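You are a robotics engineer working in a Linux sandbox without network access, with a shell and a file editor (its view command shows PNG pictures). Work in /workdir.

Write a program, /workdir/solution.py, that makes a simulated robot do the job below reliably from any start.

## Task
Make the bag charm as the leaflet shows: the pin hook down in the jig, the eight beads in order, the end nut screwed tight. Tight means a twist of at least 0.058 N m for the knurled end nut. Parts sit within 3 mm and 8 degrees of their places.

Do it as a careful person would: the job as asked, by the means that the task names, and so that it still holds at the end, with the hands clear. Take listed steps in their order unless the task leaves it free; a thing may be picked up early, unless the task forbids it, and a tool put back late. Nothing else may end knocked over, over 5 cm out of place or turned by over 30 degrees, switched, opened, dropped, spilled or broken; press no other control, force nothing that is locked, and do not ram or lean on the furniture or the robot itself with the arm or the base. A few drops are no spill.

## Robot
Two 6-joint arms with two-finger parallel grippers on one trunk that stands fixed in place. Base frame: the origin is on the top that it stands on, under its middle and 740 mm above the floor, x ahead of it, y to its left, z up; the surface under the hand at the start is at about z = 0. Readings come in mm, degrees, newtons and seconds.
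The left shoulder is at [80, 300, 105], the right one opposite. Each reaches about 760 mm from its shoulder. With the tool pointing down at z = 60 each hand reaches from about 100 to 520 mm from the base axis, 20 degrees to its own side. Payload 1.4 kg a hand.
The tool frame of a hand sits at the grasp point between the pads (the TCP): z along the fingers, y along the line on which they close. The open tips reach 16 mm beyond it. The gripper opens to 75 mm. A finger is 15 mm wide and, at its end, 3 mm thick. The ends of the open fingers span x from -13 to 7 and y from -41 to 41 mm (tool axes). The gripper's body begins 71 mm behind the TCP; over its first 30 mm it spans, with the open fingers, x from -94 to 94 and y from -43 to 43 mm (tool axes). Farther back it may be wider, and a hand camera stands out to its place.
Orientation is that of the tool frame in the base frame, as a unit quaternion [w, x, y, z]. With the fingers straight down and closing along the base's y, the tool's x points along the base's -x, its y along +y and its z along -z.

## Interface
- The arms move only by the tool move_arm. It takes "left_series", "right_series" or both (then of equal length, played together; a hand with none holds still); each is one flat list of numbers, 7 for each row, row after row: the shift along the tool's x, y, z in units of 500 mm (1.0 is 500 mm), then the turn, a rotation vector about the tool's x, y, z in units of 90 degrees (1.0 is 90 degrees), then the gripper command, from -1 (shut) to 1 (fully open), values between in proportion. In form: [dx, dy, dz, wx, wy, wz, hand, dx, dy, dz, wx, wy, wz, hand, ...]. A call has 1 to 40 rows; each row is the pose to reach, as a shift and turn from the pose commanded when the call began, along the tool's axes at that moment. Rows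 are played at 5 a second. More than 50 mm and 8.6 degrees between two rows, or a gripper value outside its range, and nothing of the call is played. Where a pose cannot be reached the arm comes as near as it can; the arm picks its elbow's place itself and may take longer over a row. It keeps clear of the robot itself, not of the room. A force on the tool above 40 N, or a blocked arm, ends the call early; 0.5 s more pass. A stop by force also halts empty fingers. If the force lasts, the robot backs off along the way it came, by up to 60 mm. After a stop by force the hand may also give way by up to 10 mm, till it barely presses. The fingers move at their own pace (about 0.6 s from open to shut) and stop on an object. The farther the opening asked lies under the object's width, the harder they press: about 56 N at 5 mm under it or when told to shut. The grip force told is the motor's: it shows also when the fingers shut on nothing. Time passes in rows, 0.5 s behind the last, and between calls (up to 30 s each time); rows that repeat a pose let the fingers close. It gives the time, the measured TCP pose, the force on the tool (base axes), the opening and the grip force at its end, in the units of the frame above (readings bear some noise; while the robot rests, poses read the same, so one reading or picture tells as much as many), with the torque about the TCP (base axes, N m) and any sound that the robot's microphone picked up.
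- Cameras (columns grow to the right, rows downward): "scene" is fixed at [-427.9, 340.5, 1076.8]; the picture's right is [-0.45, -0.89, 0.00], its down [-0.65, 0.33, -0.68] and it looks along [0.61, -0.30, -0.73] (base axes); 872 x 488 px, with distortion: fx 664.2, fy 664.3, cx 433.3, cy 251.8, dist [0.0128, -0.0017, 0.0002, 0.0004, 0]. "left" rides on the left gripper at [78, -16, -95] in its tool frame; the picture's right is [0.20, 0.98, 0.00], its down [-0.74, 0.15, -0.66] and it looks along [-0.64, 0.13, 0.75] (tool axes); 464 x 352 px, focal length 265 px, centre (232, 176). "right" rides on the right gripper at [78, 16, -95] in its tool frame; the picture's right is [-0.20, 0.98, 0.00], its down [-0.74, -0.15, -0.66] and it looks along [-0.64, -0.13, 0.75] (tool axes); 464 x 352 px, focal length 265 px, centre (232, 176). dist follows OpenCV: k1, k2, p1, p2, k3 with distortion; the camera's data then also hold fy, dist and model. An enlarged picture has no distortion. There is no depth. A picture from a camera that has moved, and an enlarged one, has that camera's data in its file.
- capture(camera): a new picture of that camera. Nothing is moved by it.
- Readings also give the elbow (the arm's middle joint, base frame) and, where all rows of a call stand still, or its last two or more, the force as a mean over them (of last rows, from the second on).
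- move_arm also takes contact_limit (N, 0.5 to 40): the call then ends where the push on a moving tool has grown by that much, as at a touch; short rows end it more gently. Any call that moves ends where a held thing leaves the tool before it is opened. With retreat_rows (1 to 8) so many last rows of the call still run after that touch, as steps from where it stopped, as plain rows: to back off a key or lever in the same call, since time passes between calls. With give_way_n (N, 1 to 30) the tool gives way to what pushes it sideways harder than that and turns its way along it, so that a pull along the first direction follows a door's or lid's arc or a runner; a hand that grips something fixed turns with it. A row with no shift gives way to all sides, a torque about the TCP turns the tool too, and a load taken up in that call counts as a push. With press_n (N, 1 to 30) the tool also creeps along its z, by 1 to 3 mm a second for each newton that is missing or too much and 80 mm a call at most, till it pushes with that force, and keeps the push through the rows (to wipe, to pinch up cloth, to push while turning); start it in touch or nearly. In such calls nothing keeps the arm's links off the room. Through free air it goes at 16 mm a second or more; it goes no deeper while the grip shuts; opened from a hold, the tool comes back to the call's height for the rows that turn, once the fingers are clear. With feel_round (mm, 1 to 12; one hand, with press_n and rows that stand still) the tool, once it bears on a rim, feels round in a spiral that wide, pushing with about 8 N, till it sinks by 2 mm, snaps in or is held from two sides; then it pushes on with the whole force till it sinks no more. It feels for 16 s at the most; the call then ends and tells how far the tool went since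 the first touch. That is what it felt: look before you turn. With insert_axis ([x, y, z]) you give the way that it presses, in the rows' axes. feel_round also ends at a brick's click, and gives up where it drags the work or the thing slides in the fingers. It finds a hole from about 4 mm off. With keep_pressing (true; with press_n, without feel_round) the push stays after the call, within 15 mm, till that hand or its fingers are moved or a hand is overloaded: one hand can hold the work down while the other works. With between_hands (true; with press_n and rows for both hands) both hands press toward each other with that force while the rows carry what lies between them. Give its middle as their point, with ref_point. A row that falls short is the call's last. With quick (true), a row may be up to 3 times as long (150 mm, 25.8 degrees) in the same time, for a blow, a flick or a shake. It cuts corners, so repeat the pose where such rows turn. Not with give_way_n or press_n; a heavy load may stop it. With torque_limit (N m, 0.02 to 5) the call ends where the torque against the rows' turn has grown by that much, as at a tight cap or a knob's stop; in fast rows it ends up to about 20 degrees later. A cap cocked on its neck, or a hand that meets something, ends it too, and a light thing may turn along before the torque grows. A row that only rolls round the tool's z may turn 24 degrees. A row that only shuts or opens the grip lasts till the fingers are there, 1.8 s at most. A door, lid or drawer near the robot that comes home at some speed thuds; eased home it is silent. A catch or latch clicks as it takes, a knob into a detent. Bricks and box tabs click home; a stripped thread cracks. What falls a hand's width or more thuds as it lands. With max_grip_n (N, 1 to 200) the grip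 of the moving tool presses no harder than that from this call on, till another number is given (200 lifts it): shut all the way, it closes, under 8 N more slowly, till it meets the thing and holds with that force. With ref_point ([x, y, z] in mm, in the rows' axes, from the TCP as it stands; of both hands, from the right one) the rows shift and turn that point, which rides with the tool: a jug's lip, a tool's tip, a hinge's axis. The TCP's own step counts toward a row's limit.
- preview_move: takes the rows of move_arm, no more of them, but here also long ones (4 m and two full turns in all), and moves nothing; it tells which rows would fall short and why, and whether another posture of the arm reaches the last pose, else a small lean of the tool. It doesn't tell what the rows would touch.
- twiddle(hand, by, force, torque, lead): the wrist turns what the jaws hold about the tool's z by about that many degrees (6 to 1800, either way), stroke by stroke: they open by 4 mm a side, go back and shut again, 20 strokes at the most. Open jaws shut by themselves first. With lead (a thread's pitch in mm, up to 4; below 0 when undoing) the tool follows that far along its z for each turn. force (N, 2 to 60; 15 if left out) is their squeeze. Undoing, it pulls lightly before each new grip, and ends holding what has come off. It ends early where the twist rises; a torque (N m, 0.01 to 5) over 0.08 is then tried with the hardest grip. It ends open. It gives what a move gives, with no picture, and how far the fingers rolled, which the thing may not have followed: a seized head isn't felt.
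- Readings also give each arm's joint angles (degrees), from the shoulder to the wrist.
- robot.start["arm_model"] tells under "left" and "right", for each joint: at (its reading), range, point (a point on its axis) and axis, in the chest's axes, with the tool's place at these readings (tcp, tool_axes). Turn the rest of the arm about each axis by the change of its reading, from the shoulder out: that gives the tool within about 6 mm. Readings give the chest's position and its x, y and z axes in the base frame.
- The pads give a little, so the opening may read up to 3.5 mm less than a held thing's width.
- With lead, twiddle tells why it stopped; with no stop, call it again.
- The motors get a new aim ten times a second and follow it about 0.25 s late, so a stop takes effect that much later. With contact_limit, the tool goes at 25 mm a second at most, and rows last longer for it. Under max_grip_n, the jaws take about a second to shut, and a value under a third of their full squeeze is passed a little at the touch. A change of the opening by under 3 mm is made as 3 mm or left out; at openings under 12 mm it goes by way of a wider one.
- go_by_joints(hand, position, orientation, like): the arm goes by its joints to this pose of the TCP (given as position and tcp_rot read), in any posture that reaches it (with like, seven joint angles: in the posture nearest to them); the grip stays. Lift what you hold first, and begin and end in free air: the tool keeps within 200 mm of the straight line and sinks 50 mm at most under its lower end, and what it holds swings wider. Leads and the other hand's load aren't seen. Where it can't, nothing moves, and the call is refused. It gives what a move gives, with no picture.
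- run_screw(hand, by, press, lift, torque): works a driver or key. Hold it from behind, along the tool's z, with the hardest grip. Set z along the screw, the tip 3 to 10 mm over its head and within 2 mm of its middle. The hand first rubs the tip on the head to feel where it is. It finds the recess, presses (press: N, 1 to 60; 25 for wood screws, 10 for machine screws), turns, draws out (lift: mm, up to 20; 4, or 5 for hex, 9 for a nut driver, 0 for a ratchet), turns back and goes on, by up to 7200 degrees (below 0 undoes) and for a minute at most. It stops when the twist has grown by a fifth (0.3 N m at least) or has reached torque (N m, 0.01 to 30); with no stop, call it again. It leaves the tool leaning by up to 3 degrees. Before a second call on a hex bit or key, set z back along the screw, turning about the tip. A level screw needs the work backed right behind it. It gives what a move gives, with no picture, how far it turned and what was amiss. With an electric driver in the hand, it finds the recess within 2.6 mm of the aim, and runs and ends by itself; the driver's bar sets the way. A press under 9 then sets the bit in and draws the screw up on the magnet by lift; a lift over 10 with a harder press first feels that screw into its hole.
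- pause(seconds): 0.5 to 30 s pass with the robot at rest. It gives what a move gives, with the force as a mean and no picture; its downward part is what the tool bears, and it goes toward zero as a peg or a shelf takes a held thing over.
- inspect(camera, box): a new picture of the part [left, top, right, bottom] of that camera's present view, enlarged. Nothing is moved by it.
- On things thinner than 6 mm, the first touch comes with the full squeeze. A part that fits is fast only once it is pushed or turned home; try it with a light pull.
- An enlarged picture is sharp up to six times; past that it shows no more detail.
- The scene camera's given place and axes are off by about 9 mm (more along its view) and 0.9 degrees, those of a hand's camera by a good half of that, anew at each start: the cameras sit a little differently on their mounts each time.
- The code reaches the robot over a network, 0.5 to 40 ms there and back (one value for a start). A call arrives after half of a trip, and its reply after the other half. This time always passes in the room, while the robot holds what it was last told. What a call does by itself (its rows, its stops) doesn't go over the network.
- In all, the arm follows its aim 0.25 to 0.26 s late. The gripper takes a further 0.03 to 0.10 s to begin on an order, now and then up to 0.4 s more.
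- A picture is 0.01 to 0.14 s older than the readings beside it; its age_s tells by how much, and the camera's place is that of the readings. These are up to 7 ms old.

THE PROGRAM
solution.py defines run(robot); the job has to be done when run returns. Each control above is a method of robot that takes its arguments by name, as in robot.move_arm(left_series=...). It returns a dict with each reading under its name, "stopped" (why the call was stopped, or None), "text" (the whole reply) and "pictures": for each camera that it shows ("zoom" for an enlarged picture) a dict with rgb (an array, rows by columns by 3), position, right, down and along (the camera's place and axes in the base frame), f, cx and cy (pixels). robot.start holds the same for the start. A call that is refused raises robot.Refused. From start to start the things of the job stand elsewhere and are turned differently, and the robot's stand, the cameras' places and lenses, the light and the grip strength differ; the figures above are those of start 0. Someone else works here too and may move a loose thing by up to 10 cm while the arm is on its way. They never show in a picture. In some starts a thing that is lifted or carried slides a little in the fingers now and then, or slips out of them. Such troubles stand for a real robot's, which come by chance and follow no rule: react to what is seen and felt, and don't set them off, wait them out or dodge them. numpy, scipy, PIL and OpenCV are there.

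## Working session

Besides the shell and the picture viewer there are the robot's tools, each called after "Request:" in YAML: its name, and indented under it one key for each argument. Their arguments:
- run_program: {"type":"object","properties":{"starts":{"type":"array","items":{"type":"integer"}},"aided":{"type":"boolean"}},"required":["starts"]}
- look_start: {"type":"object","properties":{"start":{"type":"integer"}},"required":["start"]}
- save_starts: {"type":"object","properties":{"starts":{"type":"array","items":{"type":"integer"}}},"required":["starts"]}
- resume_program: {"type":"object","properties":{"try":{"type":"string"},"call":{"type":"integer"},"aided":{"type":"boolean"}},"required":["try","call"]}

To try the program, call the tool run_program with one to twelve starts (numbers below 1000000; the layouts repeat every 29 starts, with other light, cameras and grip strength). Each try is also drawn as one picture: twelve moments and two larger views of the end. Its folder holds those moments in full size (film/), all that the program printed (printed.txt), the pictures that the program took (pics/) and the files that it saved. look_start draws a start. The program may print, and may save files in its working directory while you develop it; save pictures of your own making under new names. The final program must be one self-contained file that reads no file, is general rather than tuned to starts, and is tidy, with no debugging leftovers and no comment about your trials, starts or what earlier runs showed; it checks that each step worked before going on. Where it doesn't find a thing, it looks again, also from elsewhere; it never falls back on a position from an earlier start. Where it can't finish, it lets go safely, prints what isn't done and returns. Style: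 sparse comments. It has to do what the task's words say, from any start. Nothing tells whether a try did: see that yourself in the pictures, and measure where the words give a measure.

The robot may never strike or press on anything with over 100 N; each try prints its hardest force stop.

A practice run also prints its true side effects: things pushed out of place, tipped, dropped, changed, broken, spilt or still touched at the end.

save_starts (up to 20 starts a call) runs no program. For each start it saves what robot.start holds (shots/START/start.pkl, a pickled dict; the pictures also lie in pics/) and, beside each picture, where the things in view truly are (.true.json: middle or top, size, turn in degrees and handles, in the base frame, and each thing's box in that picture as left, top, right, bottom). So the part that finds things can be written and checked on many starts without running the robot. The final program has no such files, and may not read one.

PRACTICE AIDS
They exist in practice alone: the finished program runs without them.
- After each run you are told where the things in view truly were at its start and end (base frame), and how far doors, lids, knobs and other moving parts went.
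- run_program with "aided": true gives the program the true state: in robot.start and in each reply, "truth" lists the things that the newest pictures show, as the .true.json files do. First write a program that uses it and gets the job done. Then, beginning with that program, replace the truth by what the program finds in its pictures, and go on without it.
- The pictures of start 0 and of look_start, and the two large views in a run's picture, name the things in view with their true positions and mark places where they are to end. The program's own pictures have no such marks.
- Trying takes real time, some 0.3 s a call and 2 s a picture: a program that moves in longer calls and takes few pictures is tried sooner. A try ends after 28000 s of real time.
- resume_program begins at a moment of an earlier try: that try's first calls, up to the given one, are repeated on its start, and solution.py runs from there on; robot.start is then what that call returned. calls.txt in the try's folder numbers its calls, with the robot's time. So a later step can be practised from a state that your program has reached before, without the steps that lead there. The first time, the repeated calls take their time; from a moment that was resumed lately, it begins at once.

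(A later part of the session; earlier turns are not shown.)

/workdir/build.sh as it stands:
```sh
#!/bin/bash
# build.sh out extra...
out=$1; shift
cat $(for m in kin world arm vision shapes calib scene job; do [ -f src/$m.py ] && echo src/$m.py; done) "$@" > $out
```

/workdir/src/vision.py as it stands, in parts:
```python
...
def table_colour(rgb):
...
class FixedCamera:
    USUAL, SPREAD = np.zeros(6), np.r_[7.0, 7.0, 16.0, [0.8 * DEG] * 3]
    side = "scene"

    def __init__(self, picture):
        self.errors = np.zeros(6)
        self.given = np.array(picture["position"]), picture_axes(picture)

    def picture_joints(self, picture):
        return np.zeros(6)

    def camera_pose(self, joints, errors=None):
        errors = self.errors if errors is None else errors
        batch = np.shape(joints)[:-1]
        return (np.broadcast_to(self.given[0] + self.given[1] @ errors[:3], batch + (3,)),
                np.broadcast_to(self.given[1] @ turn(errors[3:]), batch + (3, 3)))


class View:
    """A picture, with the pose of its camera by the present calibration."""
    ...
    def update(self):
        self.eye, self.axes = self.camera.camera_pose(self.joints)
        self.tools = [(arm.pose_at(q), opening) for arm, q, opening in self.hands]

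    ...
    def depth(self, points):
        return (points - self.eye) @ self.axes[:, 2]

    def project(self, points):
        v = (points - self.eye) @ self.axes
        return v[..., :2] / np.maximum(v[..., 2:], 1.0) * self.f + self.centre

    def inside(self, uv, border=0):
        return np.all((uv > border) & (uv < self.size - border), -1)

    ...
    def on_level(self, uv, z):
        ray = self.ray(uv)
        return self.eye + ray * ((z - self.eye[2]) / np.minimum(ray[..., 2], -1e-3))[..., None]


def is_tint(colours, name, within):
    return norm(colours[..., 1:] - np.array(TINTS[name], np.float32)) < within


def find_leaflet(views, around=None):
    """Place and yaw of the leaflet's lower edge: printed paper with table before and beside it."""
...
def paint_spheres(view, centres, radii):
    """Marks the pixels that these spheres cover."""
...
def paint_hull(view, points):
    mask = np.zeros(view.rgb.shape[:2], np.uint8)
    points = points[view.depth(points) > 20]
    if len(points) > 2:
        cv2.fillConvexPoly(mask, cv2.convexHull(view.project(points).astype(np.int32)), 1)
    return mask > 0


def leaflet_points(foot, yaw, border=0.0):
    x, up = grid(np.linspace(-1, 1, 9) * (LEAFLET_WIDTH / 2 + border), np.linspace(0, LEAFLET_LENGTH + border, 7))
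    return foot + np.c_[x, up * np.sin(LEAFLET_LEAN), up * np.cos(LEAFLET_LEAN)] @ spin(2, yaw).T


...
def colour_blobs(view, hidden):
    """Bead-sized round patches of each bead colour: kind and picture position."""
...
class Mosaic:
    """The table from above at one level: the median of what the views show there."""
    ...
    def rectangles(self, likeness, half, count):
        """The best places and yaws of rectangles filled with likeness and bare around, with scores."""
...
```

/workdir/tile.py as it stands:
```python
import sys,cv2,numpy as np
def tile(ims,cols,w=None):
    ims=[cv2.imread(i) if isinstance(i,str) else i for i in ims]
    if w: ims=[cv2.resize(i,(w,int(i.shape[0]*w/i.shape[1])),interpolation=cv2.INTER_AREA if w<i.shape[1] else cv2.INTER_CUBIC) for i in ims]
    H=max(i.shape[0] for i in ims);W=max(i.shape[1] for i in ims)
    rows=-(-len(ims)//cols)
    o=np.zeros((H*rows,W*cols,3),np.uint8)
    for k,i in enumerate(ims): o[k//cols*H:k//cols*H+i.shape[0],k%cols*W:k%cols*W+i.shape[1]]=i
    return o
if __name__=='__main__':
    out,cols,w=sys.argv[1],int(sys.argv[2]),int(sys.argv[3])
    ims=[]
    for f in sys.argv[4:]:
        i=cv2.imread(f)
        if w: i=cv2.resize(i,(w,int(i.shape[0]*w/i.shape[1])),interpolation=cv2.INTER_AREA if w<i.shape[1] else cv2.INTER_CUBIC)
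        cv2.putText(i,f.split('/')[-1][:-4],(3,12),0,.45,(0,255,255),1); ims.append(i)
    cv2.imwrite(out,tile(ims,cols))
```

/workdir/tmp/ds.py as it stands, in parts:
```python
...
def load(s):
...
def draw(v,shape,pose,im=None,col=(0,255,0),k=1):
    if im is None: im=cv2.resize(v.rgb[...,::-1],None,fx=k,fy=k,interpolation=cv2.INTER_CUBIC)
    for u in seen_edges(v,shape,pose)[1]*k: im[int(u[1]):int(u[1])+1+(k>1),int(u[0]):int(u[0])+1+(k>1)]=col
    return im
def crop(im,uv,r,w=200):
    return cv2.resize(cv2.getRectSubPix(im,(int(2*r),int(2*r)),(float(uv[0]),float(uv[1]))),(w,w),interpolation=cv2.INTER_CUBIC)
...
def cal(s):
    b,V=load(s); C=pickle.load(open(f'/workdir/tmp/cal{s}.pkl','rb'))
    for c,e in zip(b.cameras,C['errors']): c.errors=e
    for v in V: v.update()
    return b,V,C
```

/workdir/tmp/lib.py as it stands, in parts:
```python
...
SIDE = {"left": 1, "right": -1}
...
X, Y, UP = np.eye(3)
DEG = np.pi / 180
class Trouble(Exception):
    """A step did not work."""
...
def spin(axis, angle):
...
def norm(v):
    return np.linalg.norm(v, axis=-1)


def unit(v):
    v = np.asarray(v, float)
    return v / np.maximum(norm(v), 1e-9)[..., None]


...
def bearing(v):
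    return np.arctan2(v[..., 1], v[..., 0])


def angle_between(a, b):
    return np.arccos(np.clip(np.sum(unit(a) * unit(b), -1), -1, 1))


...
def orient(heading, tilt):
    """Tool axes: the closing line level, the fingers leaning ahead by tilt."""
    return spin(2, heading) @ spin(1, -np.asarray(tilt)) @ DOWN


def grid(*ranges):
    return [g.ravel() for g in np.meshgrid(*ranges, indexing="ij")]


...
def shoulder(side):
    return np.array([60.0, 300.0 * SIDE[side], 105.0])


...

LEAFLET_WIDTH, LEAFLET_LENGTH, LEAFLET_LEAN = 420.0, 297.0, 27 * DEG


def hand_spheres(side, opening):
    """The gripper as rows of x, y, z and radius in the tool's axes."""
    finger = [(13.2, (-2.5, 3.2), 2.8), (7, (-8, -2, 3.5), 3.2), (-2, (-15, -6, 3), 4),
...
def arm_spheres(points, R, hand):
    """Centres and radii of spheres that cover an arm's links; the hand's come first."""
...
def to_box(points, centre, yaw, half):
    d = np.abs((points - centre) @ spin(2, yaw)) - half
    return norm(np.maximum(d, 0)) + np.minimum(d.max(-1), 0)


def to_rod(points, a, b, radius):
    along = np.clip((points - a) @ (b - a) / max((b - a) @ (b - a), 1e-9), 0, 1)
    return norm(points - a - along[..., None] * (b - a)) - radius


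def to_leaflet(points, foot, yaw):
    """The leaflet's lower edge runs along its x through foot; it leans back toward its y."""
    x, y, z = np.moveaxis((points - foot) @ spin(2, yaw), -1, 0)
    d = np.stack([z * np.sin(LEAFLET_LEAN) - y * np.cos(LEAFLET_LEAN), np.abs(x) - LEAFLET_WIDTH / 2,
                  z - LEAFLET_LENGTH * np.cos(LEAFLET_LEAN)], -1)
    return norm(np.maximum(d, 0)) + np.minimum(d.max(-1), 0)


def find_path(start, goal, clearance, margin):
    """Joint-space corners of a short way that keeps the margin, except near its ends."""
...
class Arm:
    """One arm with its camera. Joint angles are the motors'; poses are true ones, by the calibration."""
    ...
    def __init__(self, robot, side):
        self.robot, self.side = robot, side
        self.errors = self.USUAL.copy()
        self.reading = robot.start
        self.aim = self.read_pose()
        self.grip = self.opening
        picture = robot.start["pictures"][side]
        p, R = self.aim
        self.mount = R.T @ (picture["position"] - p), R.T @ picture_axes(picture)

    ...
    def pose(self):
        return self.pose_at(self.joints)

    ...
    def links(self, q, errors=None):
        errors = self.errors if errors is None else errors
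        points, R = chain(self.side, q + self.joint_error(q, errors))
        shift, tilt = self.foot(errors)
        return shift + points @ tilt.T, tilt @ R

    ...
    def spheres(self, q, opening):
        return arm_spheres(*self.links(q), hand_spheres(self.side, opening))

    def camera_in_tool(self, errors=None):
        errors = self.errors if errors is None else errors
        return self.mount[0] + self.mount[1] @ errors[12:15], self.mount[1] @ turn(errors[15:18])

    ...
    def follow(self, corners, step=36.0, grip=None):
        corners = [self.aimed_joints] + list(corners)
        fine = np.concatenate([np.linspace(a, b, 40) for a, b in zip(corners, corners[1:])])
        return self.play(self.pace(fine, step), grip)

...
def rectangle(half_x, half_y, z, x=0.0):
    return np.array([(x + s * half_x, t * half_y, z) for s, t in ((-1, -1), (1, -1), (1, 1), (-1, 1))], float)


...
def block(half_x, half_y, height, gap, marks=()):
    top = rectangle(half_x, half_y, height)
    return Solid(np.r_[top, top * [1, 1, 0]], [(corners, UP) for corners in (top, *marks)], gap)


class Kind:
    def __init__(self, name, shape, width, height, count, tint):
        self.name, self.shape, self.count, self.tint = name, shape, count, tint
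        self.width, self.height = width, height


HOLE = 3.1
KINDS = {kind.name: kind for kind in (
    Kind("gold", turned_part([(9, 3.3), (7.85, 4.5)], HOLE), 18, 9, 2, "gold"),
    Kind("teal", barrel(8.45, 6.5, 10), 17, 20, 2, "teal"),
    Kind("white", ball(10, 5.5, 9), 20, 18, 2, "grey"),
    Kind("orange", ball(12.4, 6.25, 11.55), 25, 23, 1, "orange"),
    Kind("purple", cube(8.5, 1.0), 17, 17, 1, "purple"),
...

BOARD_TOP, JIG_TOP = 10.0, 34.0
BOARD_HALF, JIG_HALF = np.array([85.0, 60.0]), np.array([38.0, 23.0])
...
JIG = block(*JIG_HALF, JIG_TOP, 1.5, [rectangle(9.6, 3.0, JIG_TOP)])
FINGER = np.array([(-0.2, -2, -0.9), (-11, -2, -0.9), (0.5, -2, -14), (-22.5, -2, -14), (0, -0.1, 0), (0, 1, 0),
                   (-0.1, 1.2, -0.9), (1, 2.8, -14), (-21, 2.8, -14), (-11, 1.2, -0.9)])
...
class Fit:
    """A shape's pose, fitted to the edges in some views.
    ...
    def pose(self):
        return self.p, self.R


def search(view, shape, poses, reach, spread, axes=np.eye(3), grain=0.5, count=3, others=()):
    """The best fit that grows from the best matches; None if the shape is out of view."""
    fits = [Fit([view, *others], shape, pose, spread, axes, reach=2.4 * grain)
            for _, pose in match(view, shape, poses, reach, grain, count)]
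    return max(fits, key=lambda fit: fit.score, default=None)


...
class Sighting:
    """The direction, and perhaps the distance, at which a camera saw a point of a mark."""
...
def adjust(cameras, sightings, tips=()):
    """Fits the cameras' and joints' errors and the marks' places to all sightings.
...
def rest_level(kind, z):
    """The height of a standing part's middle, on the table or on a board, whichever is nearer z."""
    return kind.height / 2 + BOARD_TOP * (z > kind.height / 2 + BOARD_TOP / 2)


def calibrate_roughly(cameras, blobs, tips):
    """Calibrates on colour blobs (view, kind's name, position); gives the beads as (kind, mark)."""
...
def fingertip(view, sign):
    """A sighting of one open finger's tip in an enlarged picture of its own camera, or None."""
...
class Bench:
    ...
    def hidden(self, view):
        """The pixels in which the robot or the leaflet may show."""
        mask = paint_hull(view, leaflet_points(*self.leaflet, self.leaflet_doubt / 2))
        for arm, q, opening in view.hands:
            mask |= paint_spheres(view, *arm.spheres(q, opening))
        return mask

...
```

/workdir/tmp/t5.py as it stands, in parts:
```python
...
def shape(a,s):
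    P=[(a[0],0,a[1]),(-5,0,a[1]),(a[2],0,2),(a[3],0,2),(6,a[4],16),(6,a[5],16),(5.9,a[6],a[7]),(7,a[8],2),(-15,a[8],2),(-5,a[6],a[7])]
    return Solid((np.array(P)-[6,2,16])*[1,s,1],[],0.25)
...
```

```bash
cd /workdir/tmp; export OMP_NUM_THREADS=1 OPENBLAS_NUM_THREADS=1; cat > t14.py <<'E'
from ds import *
RE=pickle.load(open('rects.pkl','rb')); G=[]
for s in (26,8,17,25):
    b,V,C=cal(s); W=[v for v in V if v.tag in('survey','tile')]; pose=RE[s]['jig'][1]
    W=[v for v in W if v.inside(v.project(pose[0]+17*UP),30) and not b.hidden(v)[tuple(v.project(pose[0]+17*UP).astype(int)[::-1])]]
    G.append([W,pose])
mk=lambda a:block(a[0],a[1],a[2],1.5,[rectangle(a[3],a[4],a[2])])
a=np.array([38,23,34,9.6,3.])
SP=[5,5,.01,1e-4,1e-4,.1]
for g in G:
    for r in(6,3): g[1]=Fit(g[0],mk(a),g[1],SP,reach=r).pose
def sc(a):
    sh=mk(a); return np.mean([Fit(W,sh,p,SP,reach=2).score for W,p in G])
best=sc(a);print(best)
for st in(1,.5,.25):
    for i in range(len(a)):
        for d in(st,-st):
            while True:
                c=a.copy();c[i]+=d;r=sc(c)
                if r>best+1e-4: best,a=r,c
                else: break
    print(best,a,flush=True)
ims=[]
for W,p in G[:2]:
    f=Fit(W,mk(a),p,SP,reach=2); print(f.p,bearing(f.R[:,0])/DEG)
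    for v in sorted(W,key=lambda v:v.depth(f.p)/v.f)[:4]: ims.append(crop(draw(v,mk(a),f.pose,k=4),v.project(f.p+17*UP)*4,4*70*v.f/v.depth(f.p),380))
cv2.imwrite('a.png',tile(ims,4))
E
time python t14.py
```

```text
0.3555027898250685
0.6453142969379199 [40.  25.  33.   8.6  3. ]
0.6595707869054833 [40.  25.  33.5  9.1  3. ]
0.6820218888676146 [39.75 24.75 33.5   9.35  3.  ]
[279.2   -2.48   0.01] 89.62600363463177
[181.04 -99.11   0.02] 90.15011645763636
real	0m34.378s
user	0m33.848s
sys	0m0.400s
```

View /workdir/tmp/a.png

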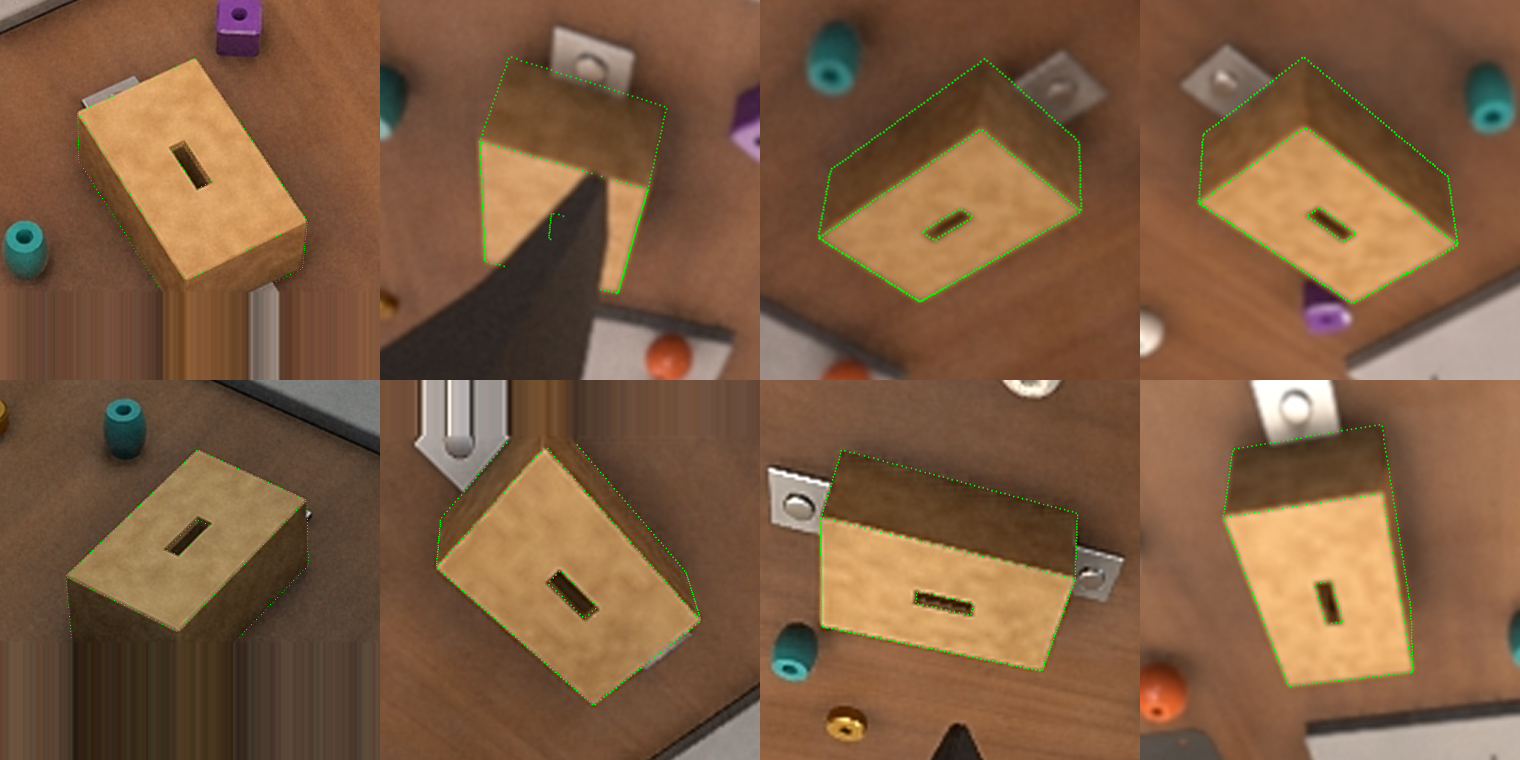

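```bash
cd /workdir && python - <<'E'
s=open('src/shapes.py').read()
a=s.index("BOARD_TOP, JIG_TOP"); b=s.index("FINGER = ")
s=s[:a]+'''BOARD_TOP, JIG_TOP, REST_TOP = 10.0, 33.5, 6.0
BOARD_HALF, JIG_HALF, REST_HALF = np.array([[85.0, 60.0], [39.9, 24.9], [65.0, 20.0]])
BOARD = block(*BOARD_HALF, BOARD_TOP, 5.0)
JIG = block(*JIG_HALF, JIG_TOP, 1.5, [rectangle(9.35, 3.0, JIG_TOP)])
REST = block(*REST_HALF, REST_TOP, 2.5)
LYING_FLAT = [8, 8, 0.01, 1e-4, 1e-4, 0.15]
'''+s[b:]
open('src/shapes.py','w').write(s)
E
cat > src/scene.py <<'E'


# --------------------------------------------------------------- the bench

class Part:
    def __init__(self, kind, pose):
        self.kind, (self.p, self.R) = kind, pose

    @property
    def pose(self):
        return self.p, self.R

    def distance(self, points):
        x, y, z = np.moveaxis((points - self.p) @ self.R, -1, 0)
        half = self.kind.width / 2
        if self.kind.square:
            return to_box(np.stack([x, y, z], -1), 0, 0.0, half)
        d = np.stack([np.hypot(x, y) - half + 2, np.abs(z) - self.kind.height / 2 + 2], -1)
        return norm(np.maximum(d, 0)) + np.minimum(d.max(-1), 0) - 2


def to_fixture(points, pose, boxes):
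    """Distance to boxes (x, y, half length, half width, height) that stand on the table."""
    local = (points - pose[0]) @ pose[1]
    return np.min([to_box(local, np.array([x, y, 0]), 0.0, np.array(half)) for x, y, *half in boxes], 0)


BOARD_BOXES = [(0, 0, 85, 60, 10)] + [(x, y, 1.5, 1.5, 16) for x in (-55, 0, 55) for y in (-30, 30)]
JIG_BOXES = [(0, 0, 40, 25, 34), (0, 0, 62, 13, 3), (-51, 0, 5, 5, 6), (51, 0, 5, 5, 6)]
REST_BOXES = [(0, 0, 65, 20, 6), (-50, 0, 5, 20, 25), (50, 0, 5, 20, 25)]


class Bench:
    """The cameras, the arms and what is known of the things on the table."""

    def __init__(self, robot):
        self.robot = robot
        self.arms = {side: Arm(robot, side) for side in SIDE}
        self.scene = FixedCamera(robot.start["pictures"]["scene"])
        self.cameras = [self.scene] + list(self.arms.values())
        self.tables = {}
        for camera in self.cameras:
            self.note_table(camera, robot.start["pictures"][camera.side]["rgb"])
        self.leaflet, self.leaflet_doubt = None, 70.0
        self.boards, self.jig, self.rest, self.pin, self.parts = [], None, None, None, []

    def other(self, arm):
        return self.arms["left" if arm.side == "right" else "right"]

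    def note_table(self, camera, rgb):
        colour = table_colour(rgb)
        if colour is not None:
            self.tables.setdefault(camera.side, []).append(colour)

    def make_view(self, camera, picture):
        seen = self.tables.get(camera.side) or sum(self.tables.values(), [])
        view = View(camera, picture, np.median(seen, 0))
        view.hands = [(arm, view.joints if arm is camera else arm.joints, arm.opening) for arm in self.arms.values()]
        view.update()
        return view

    def capture(self, camera):
        picture = self.robot.capture(camera=camera.side)["pictures"][camera.side]
        self.note_table(camera, picture["rgb"])
        return self.make_view(camera, picture)

    def zoom(self, camera, uv, factor):
        size = np.array(self.robot.start["pictures"][camera.side]["rgb"].shape[1::-1])
        half = size / (2 * np.clip(factor, 1, 6))
        uv = np.clip(uv, half, size - half)
        box = np.r_[uv - half, uv + half].round(2).tolist()
        return self.make_view(camera, self.robot.inspect(camera=camera.side, box=box)["pictures"]["zoom"])

    def close_up(self, camera, place, radius):
        """An enlarged picture of what lies within radius of a place."""
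        picture = self.robot.start["pictures"][camera.side]
        eye, axes = camera.camera_pose(camera.joints)
        v = (place - eye) @ axes
        uv = v[:2] / v[2] * picture["f"] + [picture["cx"], picture["cy"]]
        return self.zoom(camera, uv, len(picture["rgb"]) / 2 / (radius * picture["f"] * norm(v) / v[2] ** 2))

    def hidden(self, view):
        """The pixels in which the robot or the leaflet may show."""
        mask = paint_hull(view, leaflet_points(*self.leaflet, self.leaflet_doubt / 2))
        for arm, q, opening in view.hands:
            mask |= paint_spheres(view, *arm.spheres(q, opening))
        for a, b, radius in POSTS:
            mask |= paint_spheres(view, np.linspace(a, b, int(norm(b - a) / 25) + 2), np.full(99, radius))
        return mask

    def distance(self, points, without=()):
        """From points to the nearest thing that is not an arm."""
        foot, yaw = self.leaflet
        slide = spin(2, yaw) @ X * self.leaflet_doubt
        d = [to_leaflet(points, foot + s * slide, yaw) - self.leaflet_doubt / 4 for s in (-1, 1)]
        d += [to_rod(points, *post) for post in POSTS]
        d += [to_box(points, shoulder(side) * [1, 1, 0], 0.0, np.array([37, 102, 20])) for side in SIDE]
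        d += [points[..., 2] - (45 if self.jig is None else 0)]
        fixtures = [(board, BOARD_BOXES) for board in self.boards] + [(self.jig, JIG_BOXES), (self.rest, REST_BOXES)]
        d = np.min(d, 0)
        low = points[..., 2] < 90
        for pose, boxes in fixtures:
            if pose is not None and not any(pose is thing for thing in without):
                d[low] = np.minimum(d[low], to_fixture(points[low], pose, boxes))
        for thing in self.parts + [self.pin]:
            if thing is not None and not any(thing is other for other in without):
                near = norm(points - thing.p) < (260 if thing is self.pin else 90)
                d[near] = np.minimum(d[near], thing.distance(points[near]))
        return d

    def clearance(self, arm, q, opening=None, without=()):
        hand = np.r_[hand_spheres(arm.side, arm.grip if opening is None else opening), arm.load]
        centres, radii = arm_spheres(*arm.links(q), hand)
        other = self.other(arm)
        theirs, their_radii = other.spheres(other.joints, other.grip)
        big = their_radii > 8
        apart = norm(centres[..., radii > 8, None, :] - theirs[big]) - their_radii[big] - radii[radii > 8, None]
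        own = norm(centres[..., :len(hand), None, :] - centres[..., None, -3:, :]) - radii[-3:] - hand[:, 3:]
        room = (self.distance(centres[..., :-3, :], without) - radii[:-3]).min(-1)
        return np.minimum(room, np.minimum(apart.min((-1, -2)) - 15, own.min((-1, -2))))

    def travel(self, arm, q, margin=25.0, **options):
        path = find_path(arm.joints, q, lambda qs: self.clearance(arm, qs), margin)
        return arm.follow(path[1:], **options)

    def polar_pose(self, arm, inward, radius, height, swing, tilt):
        """Joints for a pose given about the shoulder (degrees), drawn in until it is clear; or None."""
        direction = -SIDE[arm.side] * inward * DEG
        radii = np.arange(radius, 130, -20.0)
        points = shoulder(arm.side) * [1, 1, 0] + radii[:, None] * (spin(2, direction) @ X) + height * UP
        q, room = arm.reach(points, orient(direction - SIDE[arm.side] * swing * DEG, tilt * DEG))
        good = np.flatnonzero((room > 4) & (self.clearance(arm, q) > 25))
        return q[good[0]] if len(good) else None

    def park(self, arm, directions=(-60, -80, -30, 0, 30, 60)):
        for inward in directions:
            q = self.polar_pose(arm, inward, 190, 190, 0, 15)
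            if q is not None:
                return self.travel(arm, q)

    def viewpoints(self, arm, target, ranges=(170, 220, 290, 380)):
        """Clear joint angles from which the arm's camera looks at the target, and the camera's places."""
        heading, tilt, far = grid(np.arange(0, 360, 12) * DEG, np.arange(-20, 65, 10) * DEG, ranges)
        R = orient(heading, tilt)
        place, axes = arm.camera_in_tool()
        way = R @ unit(axes @ [0, -0.15, 1])
        eye = target - far[:, None] * way
        q, room = arm.reach(eye - R @ place, R)
        keep = room > 6
        keep[keep] = self.clearance(arm, q[keep]) > 22
        return q[keep], eye[keep]
E
cat > src/survey.py <<'E'


# -------------------------------------------------------------- the survey

# inward turn, radius, height, swing and tilt of the poses that each arm looks from
SURVEY = [(-25, 200, 190, 0, 12), (15, 200, 190, 0, 12), (55, 200, 190, 0, 12), (95, 200, 190, 10, 15),
          (85, 300, 160, -55, 15), (65, 340, 180, 45, 22), (50, 400, 200, -10, 28), (25, 300, 130, 55, 25),
          (5, 380, 170, -10, 20), (-5, 330, 130, 75, 10)]


def scene_tiles(bench):
    return [bench.zoom(bench.scene, uv, 2.7) for uv in itertools.product((145, 436, 727), (81, 244, 407))]


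def look_round(bench):
    """Wide views, close-ups of beads and fingertip sightings from all three cameras."""
    for arm in bench.arms.values():
        bench.park(arm)
    wide, close, tips = scene_tiles(bench), [], []
    for arm in bench.arms.values():
        for number, pose in enumerate(SURVEY):
            q = bench.polar_pose(arm, *pose)
            if q is None:
                continue
            bench.travel(arm, q, grip=75)
            view = bench.capture(arm)
            wide.append(view)
            for _, uv, _ in colour_blobs(view, bench.hidden(view)):
                if norm(view.on_level(uv, 10) - view.eye) < 480:
                    close.append(bench.zoom(arm, uv, 6))
            for sign in (-1, 1) if number % 4 == 1 else ():
                p, R = arm.pose
                tips.append(fingertip(bench.close_up(arm, p + R @ [4, sign * 39, 12], 20), sign))
        bench.park(arm)
    return wide, close, [tip for tip in tips if tip]


def upright_poses(kind, p):
    return [(p, spin(2, yaw * DEG)) for yaw in (range(0, 90, 10) if kind.square else [0])]


def calibrate(bench, wide, close, tips):
    """Calibrates the arms and cameras on the beads, and gives those."""
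    blobs = [(view, name, uv) for view in wide for name, uv, _ in colour_blobs(view, bench.hidden(view))]
    beads = calibrate_roughly(bench.cameras, blobs, tips)
    for reach in (6, 2):
        sightings = []
        for view in close + [view for view in wide if view.camera is bench.scene]:
            view.update()
            for kind, mark in beads:
                p = mark.state[:3]
                if view.inside(view.project(p), 12 * view.f / view.depth(p)):
                    fit = search(view, kind.shape, upright_poses(kind, p), reach, [6, 6, 6, 0.01, 0.01, 1], count=2)
                    if fit and fit.score > 0.38:
                        sightings.append(Sighting(view, mark, view.project(fit.p), 0.5))
        for kind, mark in beads:
            mark.level, mark.doubt = rest_level(kind, mark.state[2] - 2), 0.5
        if len(sightings) < 12:
            raise Trouble("too few beads are in view to calibrate on")
        adjust(bench.cameras, sightings, tips)
    for view in wide + close:
        view.update()
    return [Part(kind, mark.pose) for kind, mark in beads]


def fit_fixture(views, masks, shape, pose):
    def shows(view, mask):
        uv = view.project(pose[0] + 15 * UP)
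        return view.inside(uv, 20) and not mask[int(uv[1]), int(uv[0])] and 50 < view.depth(pose[0]) < 2 * view.f

    views = [view for view, mask in zip(views, masks) if shows(view, mask)]
    return Fit(views, shape, Fit(views, shape, pose, LYING_FLAT, reach=7).pose, LYING_FLAT, reach=2.5)


def woodiness(mosaic):
    colours = mosaic.colours
    return np.clip(-4 * (colours[..., 1] + colours[..., 2]), 0, 1) * is_tint(colours, "wood", 0.3) * (colours[..., 0] > -0.2)


def find_fixtures(bench, views):
    """Finds the leaflet, the boards, the jig and the pin's rest; gives the mosaic of the table."""
    for _ in range(2):
        bench.leaflet = find_leaflet(views[:9] + views[9::2], bench.leaflet)[0]
    bench.leaflet_doubt = 15.0
    masks = [bench.hidden(view) for view in views]
    low, high = Mosaic(views, masks, 9), Mosaic(views, masks, JIG_TOP)

    def best(found, shape):
        fits = [fit_fixture(views, masks, shape, pose) for _, pose in found]
        return sorted([fit for fit in fits if fit.score > 0.2], key=lambda fit: -fit.score)

    jigs = best(high.rectangles(woodiness(high), JIG_HALF, 3), JIG)
    if not jigs:
        raise Trouble("the jig was not found")
    bench.jig = jigs[0].pose
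    grey = is_tint(low.colours, "grey", 0.17) & (low.colours[..., 0] > 0)
    bench.boards = [fit.pose for fit in best(low.rectangles(grey, BOARD_HALF, 3), BOARD)[:2]]
    wood = woodiness(low) * (to_fixture(low.places, bench.jig, JIG_BOXES) > 12)
    bench.rest = next((fit.pose for fit in best(low.rectangles(wood, REST_HALF, 2), REST)), None)
    return low


def survey(bench):
    bench.leaflet = find_leaflet([bench.make_view(bench.scene, bench.robot.start["pictures"]["scene"])])[0]
    wide, close, tips = look_round(bench)
    bench.parts = calibrate(bench, wide, close, tips)
    return wide, find_fixtures(bench, wide)
E
python - <<'E'
s=open('src/shapes.py').read()
s=s.replace("        self.width, self.height = width, height\n","        self.width, self.height = width, height\n        self.square = name in (\"purple\", \"green\")\n")
open('src/shapes.py','w').write(s)
s=open('src/world.py').read()
s=s.replace("27 * DEG\n","""27 * DEG
# the camera mast and the arms' feet, as rods with a radius
POSTS = [(0 * UP, 40 * UP, 52), (0 * UP, np.array([-90.0, 0, 700]), 36)]
POSTS += [(shoulder(side) * [1, 1, 0], shoulder(side), 48) for side in SIDE]
""",1)
open('src/world.py','w').write(s)
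s=open('src/vision.py').read()
s=s.replace('''    side = "scene"
''','''    side, joints = "scene", np.zeros(6)
''').replace('''    def picture_joints(self, picture):
        return np.zeros(6)''','''    def picture_joints(self, picture):
        return self.joints''')
open('src/vision.py','w').write(s)
s=open('src/arm.py').read()
s=s.replace("        self.grip = self.opening\n","        self.grip, self.load = self.opening, np.zeros((0, 4))\n")
s=s.replace("return arm_spheres(*self.links(q), hand_spheres(self.side, opening))","return arm_spheres(*self.links(q), np.r_[hand_spheres(self.side, opening), self.load])")
open('src/arm.py','w').write(s)
E
sed -i 's/calib scene job/calib scene survey find job/' build.sh
cat > src/dev.py <<'E'


# ---- development helpers
import pickle, time, traceback, base64, zlib
np.set_printoptions(precision=2, suppress=True, linewidth=200)
LOG = []
OUT = open('out.txt', 'w', buffering=1)
T0 = time.time()
def say(*a): print('%5.0f' % (time.time() - T0), *a, file=OUT)
def keep(tag, v, **k):
    LOG.append(dict(tag=tag, side=v.camera.side, png=cv2.imencode('.png', v.rgb)[1], f=v.f, centre=v.centre, joints=v.joints, table=v.table,
                    hands=[(a.side, q, o) for a, q, o in v.hands], **k)); return v
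def state(b):
    return dict(errors=[c.errors for c in b.cameras], leaflet=b.leaflet, doubt=b.leaflet_doubt, boards=b.boards, jig=b.jig, rest=b.rest, tables=b.tables,
                parts=[(p.kind.name, p.p, p.R) for p in b.parts], pin=None if b.pin is None else b.pin.pose)
def dump(b, **k):
    pickle.dump(dict(log=LOG, start={k: v for k, v in b.robot.start.items() if k != 'truth'}, state=state(b), **k), open('log.pkl', 'wb'))
E
cat > src/exp4.py <<'E'
def run(robot):
    b=Bench(robot)
    try:
        wide,low=survey(b)
        for v in wide: keep('wide',v)
        say('jig',b.jig[0],bearing(b.jig[1][:,0])/DEG,'rest',b.rest[0],'boards',[x[0] for x in b.boards])
        for p in b.parts: say(p.kind.name,p.p)
        b.parts.append(Part(KINDS['orange'],(b.rest[0]+20*UP,np.eye(3))))
        nut=[t for t in robot.start['truth'] if 'nut' in t['name']]
        c,R=b.rest
        targets=[('pin',c+21*UP,[(c+21*UP,100)]+[(c+21*UP+R[:,0]*x,26) for x in (-70,70)]),('jig',b.jig[0]+33*UP,[(b.jig[0]+33*UP,14),(b.jig[0]+20*UP,60)])]
        targets+=[('nut',np.array(t['centre']),[(np.array(t['centre']),14)]) for t in nut]
        for tag,target,shots in targets:
            arm=b.arms['left' if target[1]>0 else 'right']
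            q,eye=b.viewpoints(arm,target,(180,))
            d=unit(eye-target); chosen=[int(d[:,2].argmax())]
            for _ in range(3):
                chosen.append(int((np.min(angle_between(d[:,None],d[chosen]),1)*(d[:,2]>.4)).argmax()))
            for i in chosen:
                say(tag,d[i],b.travel(arm,q[i]))
                for place,r in shots: keep(tag,b.close_up(arm,place,r),r=r)
            b.park(arm)
    except Exception: say(traceback.format_exc()); print('FAILED')
    dump(b)
E
./build.sh solution.py src/dev.py src/exp4.py; ./build.sh tmp/lib.py; python -c "import ast;ast.parse(open('solution.py').read())"
```

```text
(no output)
```

Request:
run_program:
  starts: [6,15,26,2]
  aided: true

```text
start 6: the program ran to its end; ended at 136 s after 151 calls; force stops 0; side effects: none; picture: runs/009_start6/film.png
truly, at the start (base frame, mm): charm pin middle [446.0, -253.0, 22.0], turned 15.0 degrees; gold disc bead middle [313.0, 67.0, 15.0], turned 126.0 degrees; teal barrel bead middle [420.0, 34.0, 10.0], turned -36.0 degrees; white round bead middle [200.0, 209.0, 9.0], turned 91.0 degrees; large orange bead middle [381.0, -105.0, 12.0], turned -173.0 degrees; white round bead middle [210.0, -81.0, 9.0], turned -160.0 degrees; purple cube bead middle [426.0, 175.0, 9.0], turned -78.0 degrees; teal barrel bead middle [209.0, 3.0, 10.0], turned -151.0 degrees; gold disc bead middle [433.0, -90.0, 5.0], turned 113.0 degrees; knurled end nut middle [327.0, -24.0, 8.0], turned -45.0 degrees; pink round bead middle [335.0, -240.0, 19.0], turned -90.0 degrees; pin rest middle [447.0, -256.0, 13.0], turned -75.0 degrees; bead board middle [305.0, -240.0, 8.0], turned -90.0 degrees; green cube bead middle [335.0, 173.0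, 19.0], turned -84.0 degrees; bead board middle [311.0, 115.0, 8.0], turned -84.0 degrees; black barrel bead middle [281.0, 112.0, 20.0], turned -84.0 degrees
truly, at the end (base frame, mm): charm pin middle [446.0, -253.0, 22.0], turned 15.0 degrees; gold disc bead middle [313.0, 67.0, 15.0], turned 126.0 degrees; teal barrel bead middle [420.0, 34.0, 10.0], turned -36.0 degrees; white round bead middle [200.0, 209.0, 9.0], turned 91.0 degrees; large orange bead middle [381.0, -105.0, 12.0], turned -173.0 degrees; white round bead middle [210.0, -81.0, 9.0], turned -160.0 degrees; purple cube bead middle [426.0, 175.0, 9.0], turned -78.0 degrees; teal barrel bead middle [209.0, 3.0, 10.0], turned -151.0 degrees; gold disc bead middle [433.0, -90.0, 5.0], turned 113.0 degrees; knurled end nut middle [327.0, -24.0, 8.0], turned -45.0 degrees; bead board middle [305.0, -240.0, 8.0], turned -90.0 degrees; pink round bead middle [335.0, -240.0, 19.0], turned -90.0 degrees; green cube bead middle [335.0, 173.0, 19.0], turned -84.0 degrees; pin rest middle [447.0, -256.0, 13.0], turned -75.0 degrees; black barrel bead middle [281.0, 112.0, 20.0], turned -84.0 degrees; bead board middle [311.0, 115.0, 8.0], turned -84.0 degrees
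FAILED

start 15: the program ran to its end; ended at 147 s after 166 calls; force stops 0; side effects: none; picture: runs/009_start15/film.png
truly, at the start (base frame, mm): charm pin middle [453.0, 4.0, 22.0], turned 3.0 degrees; gold disc bead middle [439.0, 362.0, 5.0], turned -137.0 degrees; teal barrel bead middle [339.0, 196.0, 10.0], turned -154.0 degrees; white round bead middle [401.0, 223.0, 9.0], turned -136.0 degrees; white round bead middle [136.0, 205.0, 9.0], turned -152.0 degrees; purple cube bead middle [486.0, 241.0, 9.0], turned -97.0 degrees; teal barrel bead middle [183.0, 152.0, 10.0], turned -109.0 degrees; gold disc bead middle [467.0, 123.0, 5.0], turned -52.0 degrees; knurled end nut middle [163.0, -93.0, 7.0], turned 138.0 degrees; bead board middle [305.0, 340.0, 8.0], turned -90.0 degrees; green cube bead middle [335.0, 395.0, 19.0], turned -90.0 degrees; black barrel bead middle [275.0, 340.0, 20.0], turned -90.0 degrees; leaflet middle [648.0, 218.0, 133.0], turned -89.0 degrees; pink round bead middle [282.0, -40.0, 19.0], turned -111.0 degrees; pin rest middle [454.0, 1.0, 13.0], turned -87.0 degrees; bead board middle [254.0, -30.0, 8.0], turned -111.0 degrees
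truly, at the end (base frame, mm): charm pin middle [453.0, 4.0, 22.0], turned 3.0 degrees; gold disc bead middle [439.0, 362.0, 5.0], turned -137.0 degrees; teal barrel bead middle [339.0, 196.0, 10.0], turned -154.0 degrees; white round bead middle [401.0, 223.0, 9.0], turned -136.0 degrees; large orange bead middle [274.0, -197.0, 12.0], turned 174.0 degrees; white round bead middle [136.0, 205.0, 9.0], turned -152.0 degrees; purple cube bead middle [486.0, 241.0, 9.0], turned -97.0 degrees; teal barrel bead middle [183.0, 152.0, 10.0], turned -109.0 degrees; gold disc bead middle [467.0, 123.0, 5.0], turned -52.0 degrees; knurled end nut middle [163.0, -93.0, 7.0], turned 138.0 degrees; black barrel bead middle [275.0, 340.0, 20.0], turned -90.0 degrees; green cube bead middle [335.0, 395.0, 19.0], turned -90.0 degrees; bead board middle [305.0, 340.0, 8.0], turned -90.0 degrees

start 26: the program ran to its end; ended at 158 s after 169 calls; force stops 0; side effects: none; picture: runs/009_start26/film.png
truly, at the start (base frame, mm): charm pin middle [455.0, -217.0, 22.0], turned 21.0 degrees; gold disc bead middle [205.0, 202.0, 5.0], turned 47.0 degrees; teal barrel bead middle [218.0, 10.0, 10.0], turned -47.0 degrees; white round bead middle [406.0, 14.0, 9.0], turned -140.0 degrees; white round bead middle [177.0, -61.0, 9.0], turned -65.0 degrees; purple cube bead middle [335.0, 59.0, 9.0], turned -32.0 degrees; teal barrel bead middle [448.0, -15.0, 10.0], turned 121.0 degrees; gold disc bead middle [194.0, -178.0, 5.0], turned 177.0 degrees; knurled end nut middle [371.0, -304.0, 7.0], turned -1.0 degrees; green cube bead middle [335.0, 245.0, 19.0], turned -90.0 degrees; pin rest middle [457.0, -220.0, 13.0], turned -69.0 degrees; bead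 board middle [314.0, -209.0, 8.0], turned -87.0 degrees; bead board middle [305.0, 190.0, 8.0], turned -90.0 degrees; black barrel bead middle [275.0, 190.0, 20.0], turned -90.0 degrees; leaflet middle [620.0, 87.0, 133.0], turned -88.0 degrees; sealed bead jar middle [730.0, 390.0, 40.0], turned -81.0 degrees
truly, at the end (base frame, mm): charm pin middle [455.0, -217.0, 22.0], turned 21.0 degrees; gold disc bead middle [205.0, 202.0, 5.0], turned 47.0 degrees; teal barrel bead middle [218.0, 10.0, 10.0], turned -47.0 degrees; white round bead middle [406.0, 14.0, 9.0], turned -140.0 degrees; large orange bead middle [339.0, -127.0, 22.0], turned -39.0 degrees; white round bead middle [177.0, -61.0, 9.0], turned -65.0 degrees; purple cube bead middle [335.0, 59.0, 9.0], turned -32.0 degrees; teal barrel bead middle [448.0, -15.0, 10.0], turned 121.0 degrees; gold disc bead middle [194.0, -178.0, 5.0], turned 177.0 degrees; knurled end nut middle [371.0, -304.0, 7.0], turned -1.0 degrees; green cube bead middle [335.0, 245.0, 19.0], turned -90.0 degrees; black barrel bead middle [275.0, 190.0, 20.0], turned -90.0 degrees; bead board middle [314.0, -209.0, 8.0], turned -87.0 degrees; pink round bead middle [344.0, -207.0, 19.0], turned -87.0 degrees; bead board middle [305.0, 190.0, 8.0], turned -90.0 degrees; pin rest middle [457.0, -220.0, 13.0], turned -69.0 degrees

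start 2: the program ran to its end; ended at 153 s after 166 calls; force stops 0; side effects: none; picture: runs/009_start2/film.png
truly, at the start (base frame, mm): charm pin middle [418.0, -160.0, 22.0], turned -2.0 degrees; gold disc bead middle [339.0, 86.0, 5.0], turned -83.0 degrees; teal barrel bead middle [404.0, 125.0, 10.0], turned -174.0 degrees; white round bead middle [373.0, -11.0, 9.0], turned 27.0 degrees; large orange bead middle [184.0, 34.0, 12.0], turned -137.0 degrees; white round bead middle [412.0, 175.0, 9.0], turned -166.0 degrees; purple cube bead middle [285.0, 170.0, 19.0], turned -48.0 degrees; teal barrel bead middle [334.0, -10.0, 10.0], turned 90.0 degrees; gold disc bead middle [160.0, -131.0, 5.0], turned 73.0 degrees; knurled end nut middle [324.0, -73.0, 18.0], turned 171.0 degrees; pin rest middle [418.0, -163.0, 13.0], turned -92.0 degrees; bead board middle [256.0, 237.0, 8.0], turned -75.0 degrees; pink round bead middle [335.0, -140.0, 19.0], turned -90.0 degrees; black barrel bead middle [227.0, 229.0, 20.0], turned -75.0 degrees; bead board middle [305.0, -140.0, 8.0], turned -90.0 degrees; leaflet middle [595.0, 30.0, 133.0], turned -84.0 degrees
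truly, at the end (base frame, mm): charm pin middle [418.0, -160.0, 22.0], turned -2.0 degrees; gold disc bead middle [339.0, 86.0, 5.0], turned -83.0 degrees; teal barrel bead middle [404.0, 125.0, 10.0], turned -174.0 degrees; white round bead middle [373.0, -11.0, 9.0], turned 27.0 degrees; large orange bead middle [184.0, 34.0, 12.0], turned -137.0 degrees; white round bead middle [412.0, 175.0, 9.0], turned -166.0 degrees; purple cube bead middle [285.0, 170.0, 19.0], turned -48.0 degrees; teal barrel bead middle [334.0, -10.0, 10.0], turned 90.0 degrees; gold disc bead middle [160.0, -131.0, 5.0], turned 73.0 degrees; knurled end nut middle [324.0, -73.0, 18.0], turned 171.0 degrees; green cube bead middle [271.0, 298.0, 19.0], turned -75.0 degrees; bead board middle [256.0, 237.0, 8.0], turned -75.0 degrees; bead board middle [305.0, -140.0, 8.0], turned -90.0 degrees; pink round bead middle [335.0, -140.0, 19.0], turned -90.0 degrees; pin rest middle [418.0, -163.0, 13.0], turned -92.0 degrees
```

```bash
cd /workdir; cat runs/009_start6/out.txt; head -30 runs/009_start15/out.txt; cat >> tmp/ds.py <<'E'
def load2(run):
    D=pickle.load(open(glob.glob(f'/workdir/runs/{run}')[0]+'/log.pkl','rb')); S=D['state']
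    b=Bench(types.SimpleNamespace(start=D['start'])); cams={c.side:c for c in b.cameras}; V=[]
    for c,e in zip(b.cameras,S['errors']): c.errors=e
    b.leaflet,b.leaflet_doubt,b.boards,b.jig,b.rest,b.tables=[S[k] for k in('leaflet','doubt','boards','jig','rest','tables')]
    b.parts=[Part(KINDS[k],(p,R)) for k,p,R in S['parts']]
    for e in D['log']:
        v=View.__new__(View); v.camera=cams[e['side']]; v.table=e['table']; v.rgb=cv2.imdecode(e['png'],1); v.f=e['f']; v.centre=e['centre']; v.size=np.array(v.rgb.shape[1::-1]); v.joints=e['joints']; v.fields={}
        v.hands=[(cams[s],q,o) for s,q,o in e['hands']]; v.update(); v.e=e; v.tag=e['tag']; V.append(v)
    b.D=D
    return b,V
def bgr(v): return v.rgb[...,::-1].copy()
E
cd tmp; python - <<'E'
from ds import *
b,V=load2('009_start26')
cv2.imwrite('a.png',tile([bgr(v) for v in V if v.tag=='pin'],3,464))
E
```

```text
  102 jig [283.16 -48.33   0.01] 90.06838546567192 rest [ 450.   -254.38   -0.01] boards [array([313.18, 116.65,  -0.02]), array([ 308.  , -238.57,   -0.01])]
  102 teal [211.84   5.15  10.15]
  102 teal [423.1   36.25  10.  ]
  102 purple [429.01 176.82   8.56]
  102 orange [ 384.14 -103.79   11.37]
  102 pink [ 338.6  -238.41   19.08]
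  102 green [337.83 174.58  18.55]
  102 white [199.89 208.43  19.  ]
  102 white [212.66 -79.27   8.93]
  102 gold [315.66  68.55  14.48]
  102 gold [436.6  -88.67   4.39]
  112 pin [-0.09 -0.22  0.97] None
  116 pin [0.02 0.89 0.46] None
  119 pin [-0.88 -0.07  0.46] None
  121 pin [-0.02 -0.89  0.46] None
  127 jig [ 0.01 -0.24  0.97] None
  130 jig [-0.51  0.73  0.46] None
  132 jig [-0.85 -0.26  0.46] None
  135 jig [ 0.51 -0.73  0.46] None
  139 Traceback (most recent call last):
  File "solution.py", line 1263, in run
    d=unit(eye-target); chosen=[int(d[:,2].argmax())]
                                    ~~~~~~~~~~~~~^^
ValueError: attempt to get argmax of an empty sequence

  102 jig [282.63 149.41   0.01] 90.00283149902592 rest [454.73   0.12  -0.  ] boards [array([307.6 , 340.07,  -0.01]), array([256.04, -30.37,  -0.01])]
  102 teal [185.12 150.89  10.01]
  102 teal [341.89 195.78  10.07]
  102 purple [489.41 241.44   8.38]
  102 orange [ 276.65 -198.49   11.59]
  102 pink [284.41 -41.23  19.1 ]
  102 green [339.07 395.73  18.65]
  102 white [403.91 222.69   8.94]
  102 white [138.15 204.03   8.77]
  102 gold [469.91 122.64   4.35]
  102 gold [442.38 362.66   4.71]
  111 pin [ 0.04 -0.24  0.97] None
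  115 pin [-0.2   0.87  0.46] None
  118 pin [-0.88 -0.11  0.46] None
  119 pin [-0.53  0.43  0.73] None
  124 jig [-0.19 -0.15  0.97] None
  127 jig [0.35 0.82 0.46] None
  129 jig [-0.67  0.58  0.46] None
  131 jig [-0.84 -0.29  0.46] None
  135 nut [-0.21  0.12  0.97] None
  138 nut [ 0.16 -0.87  0.47] None
  140 nut [-0.78 -0.42  0.47] None
  144 nut [ 0.49 -0.22  0.84] None
```

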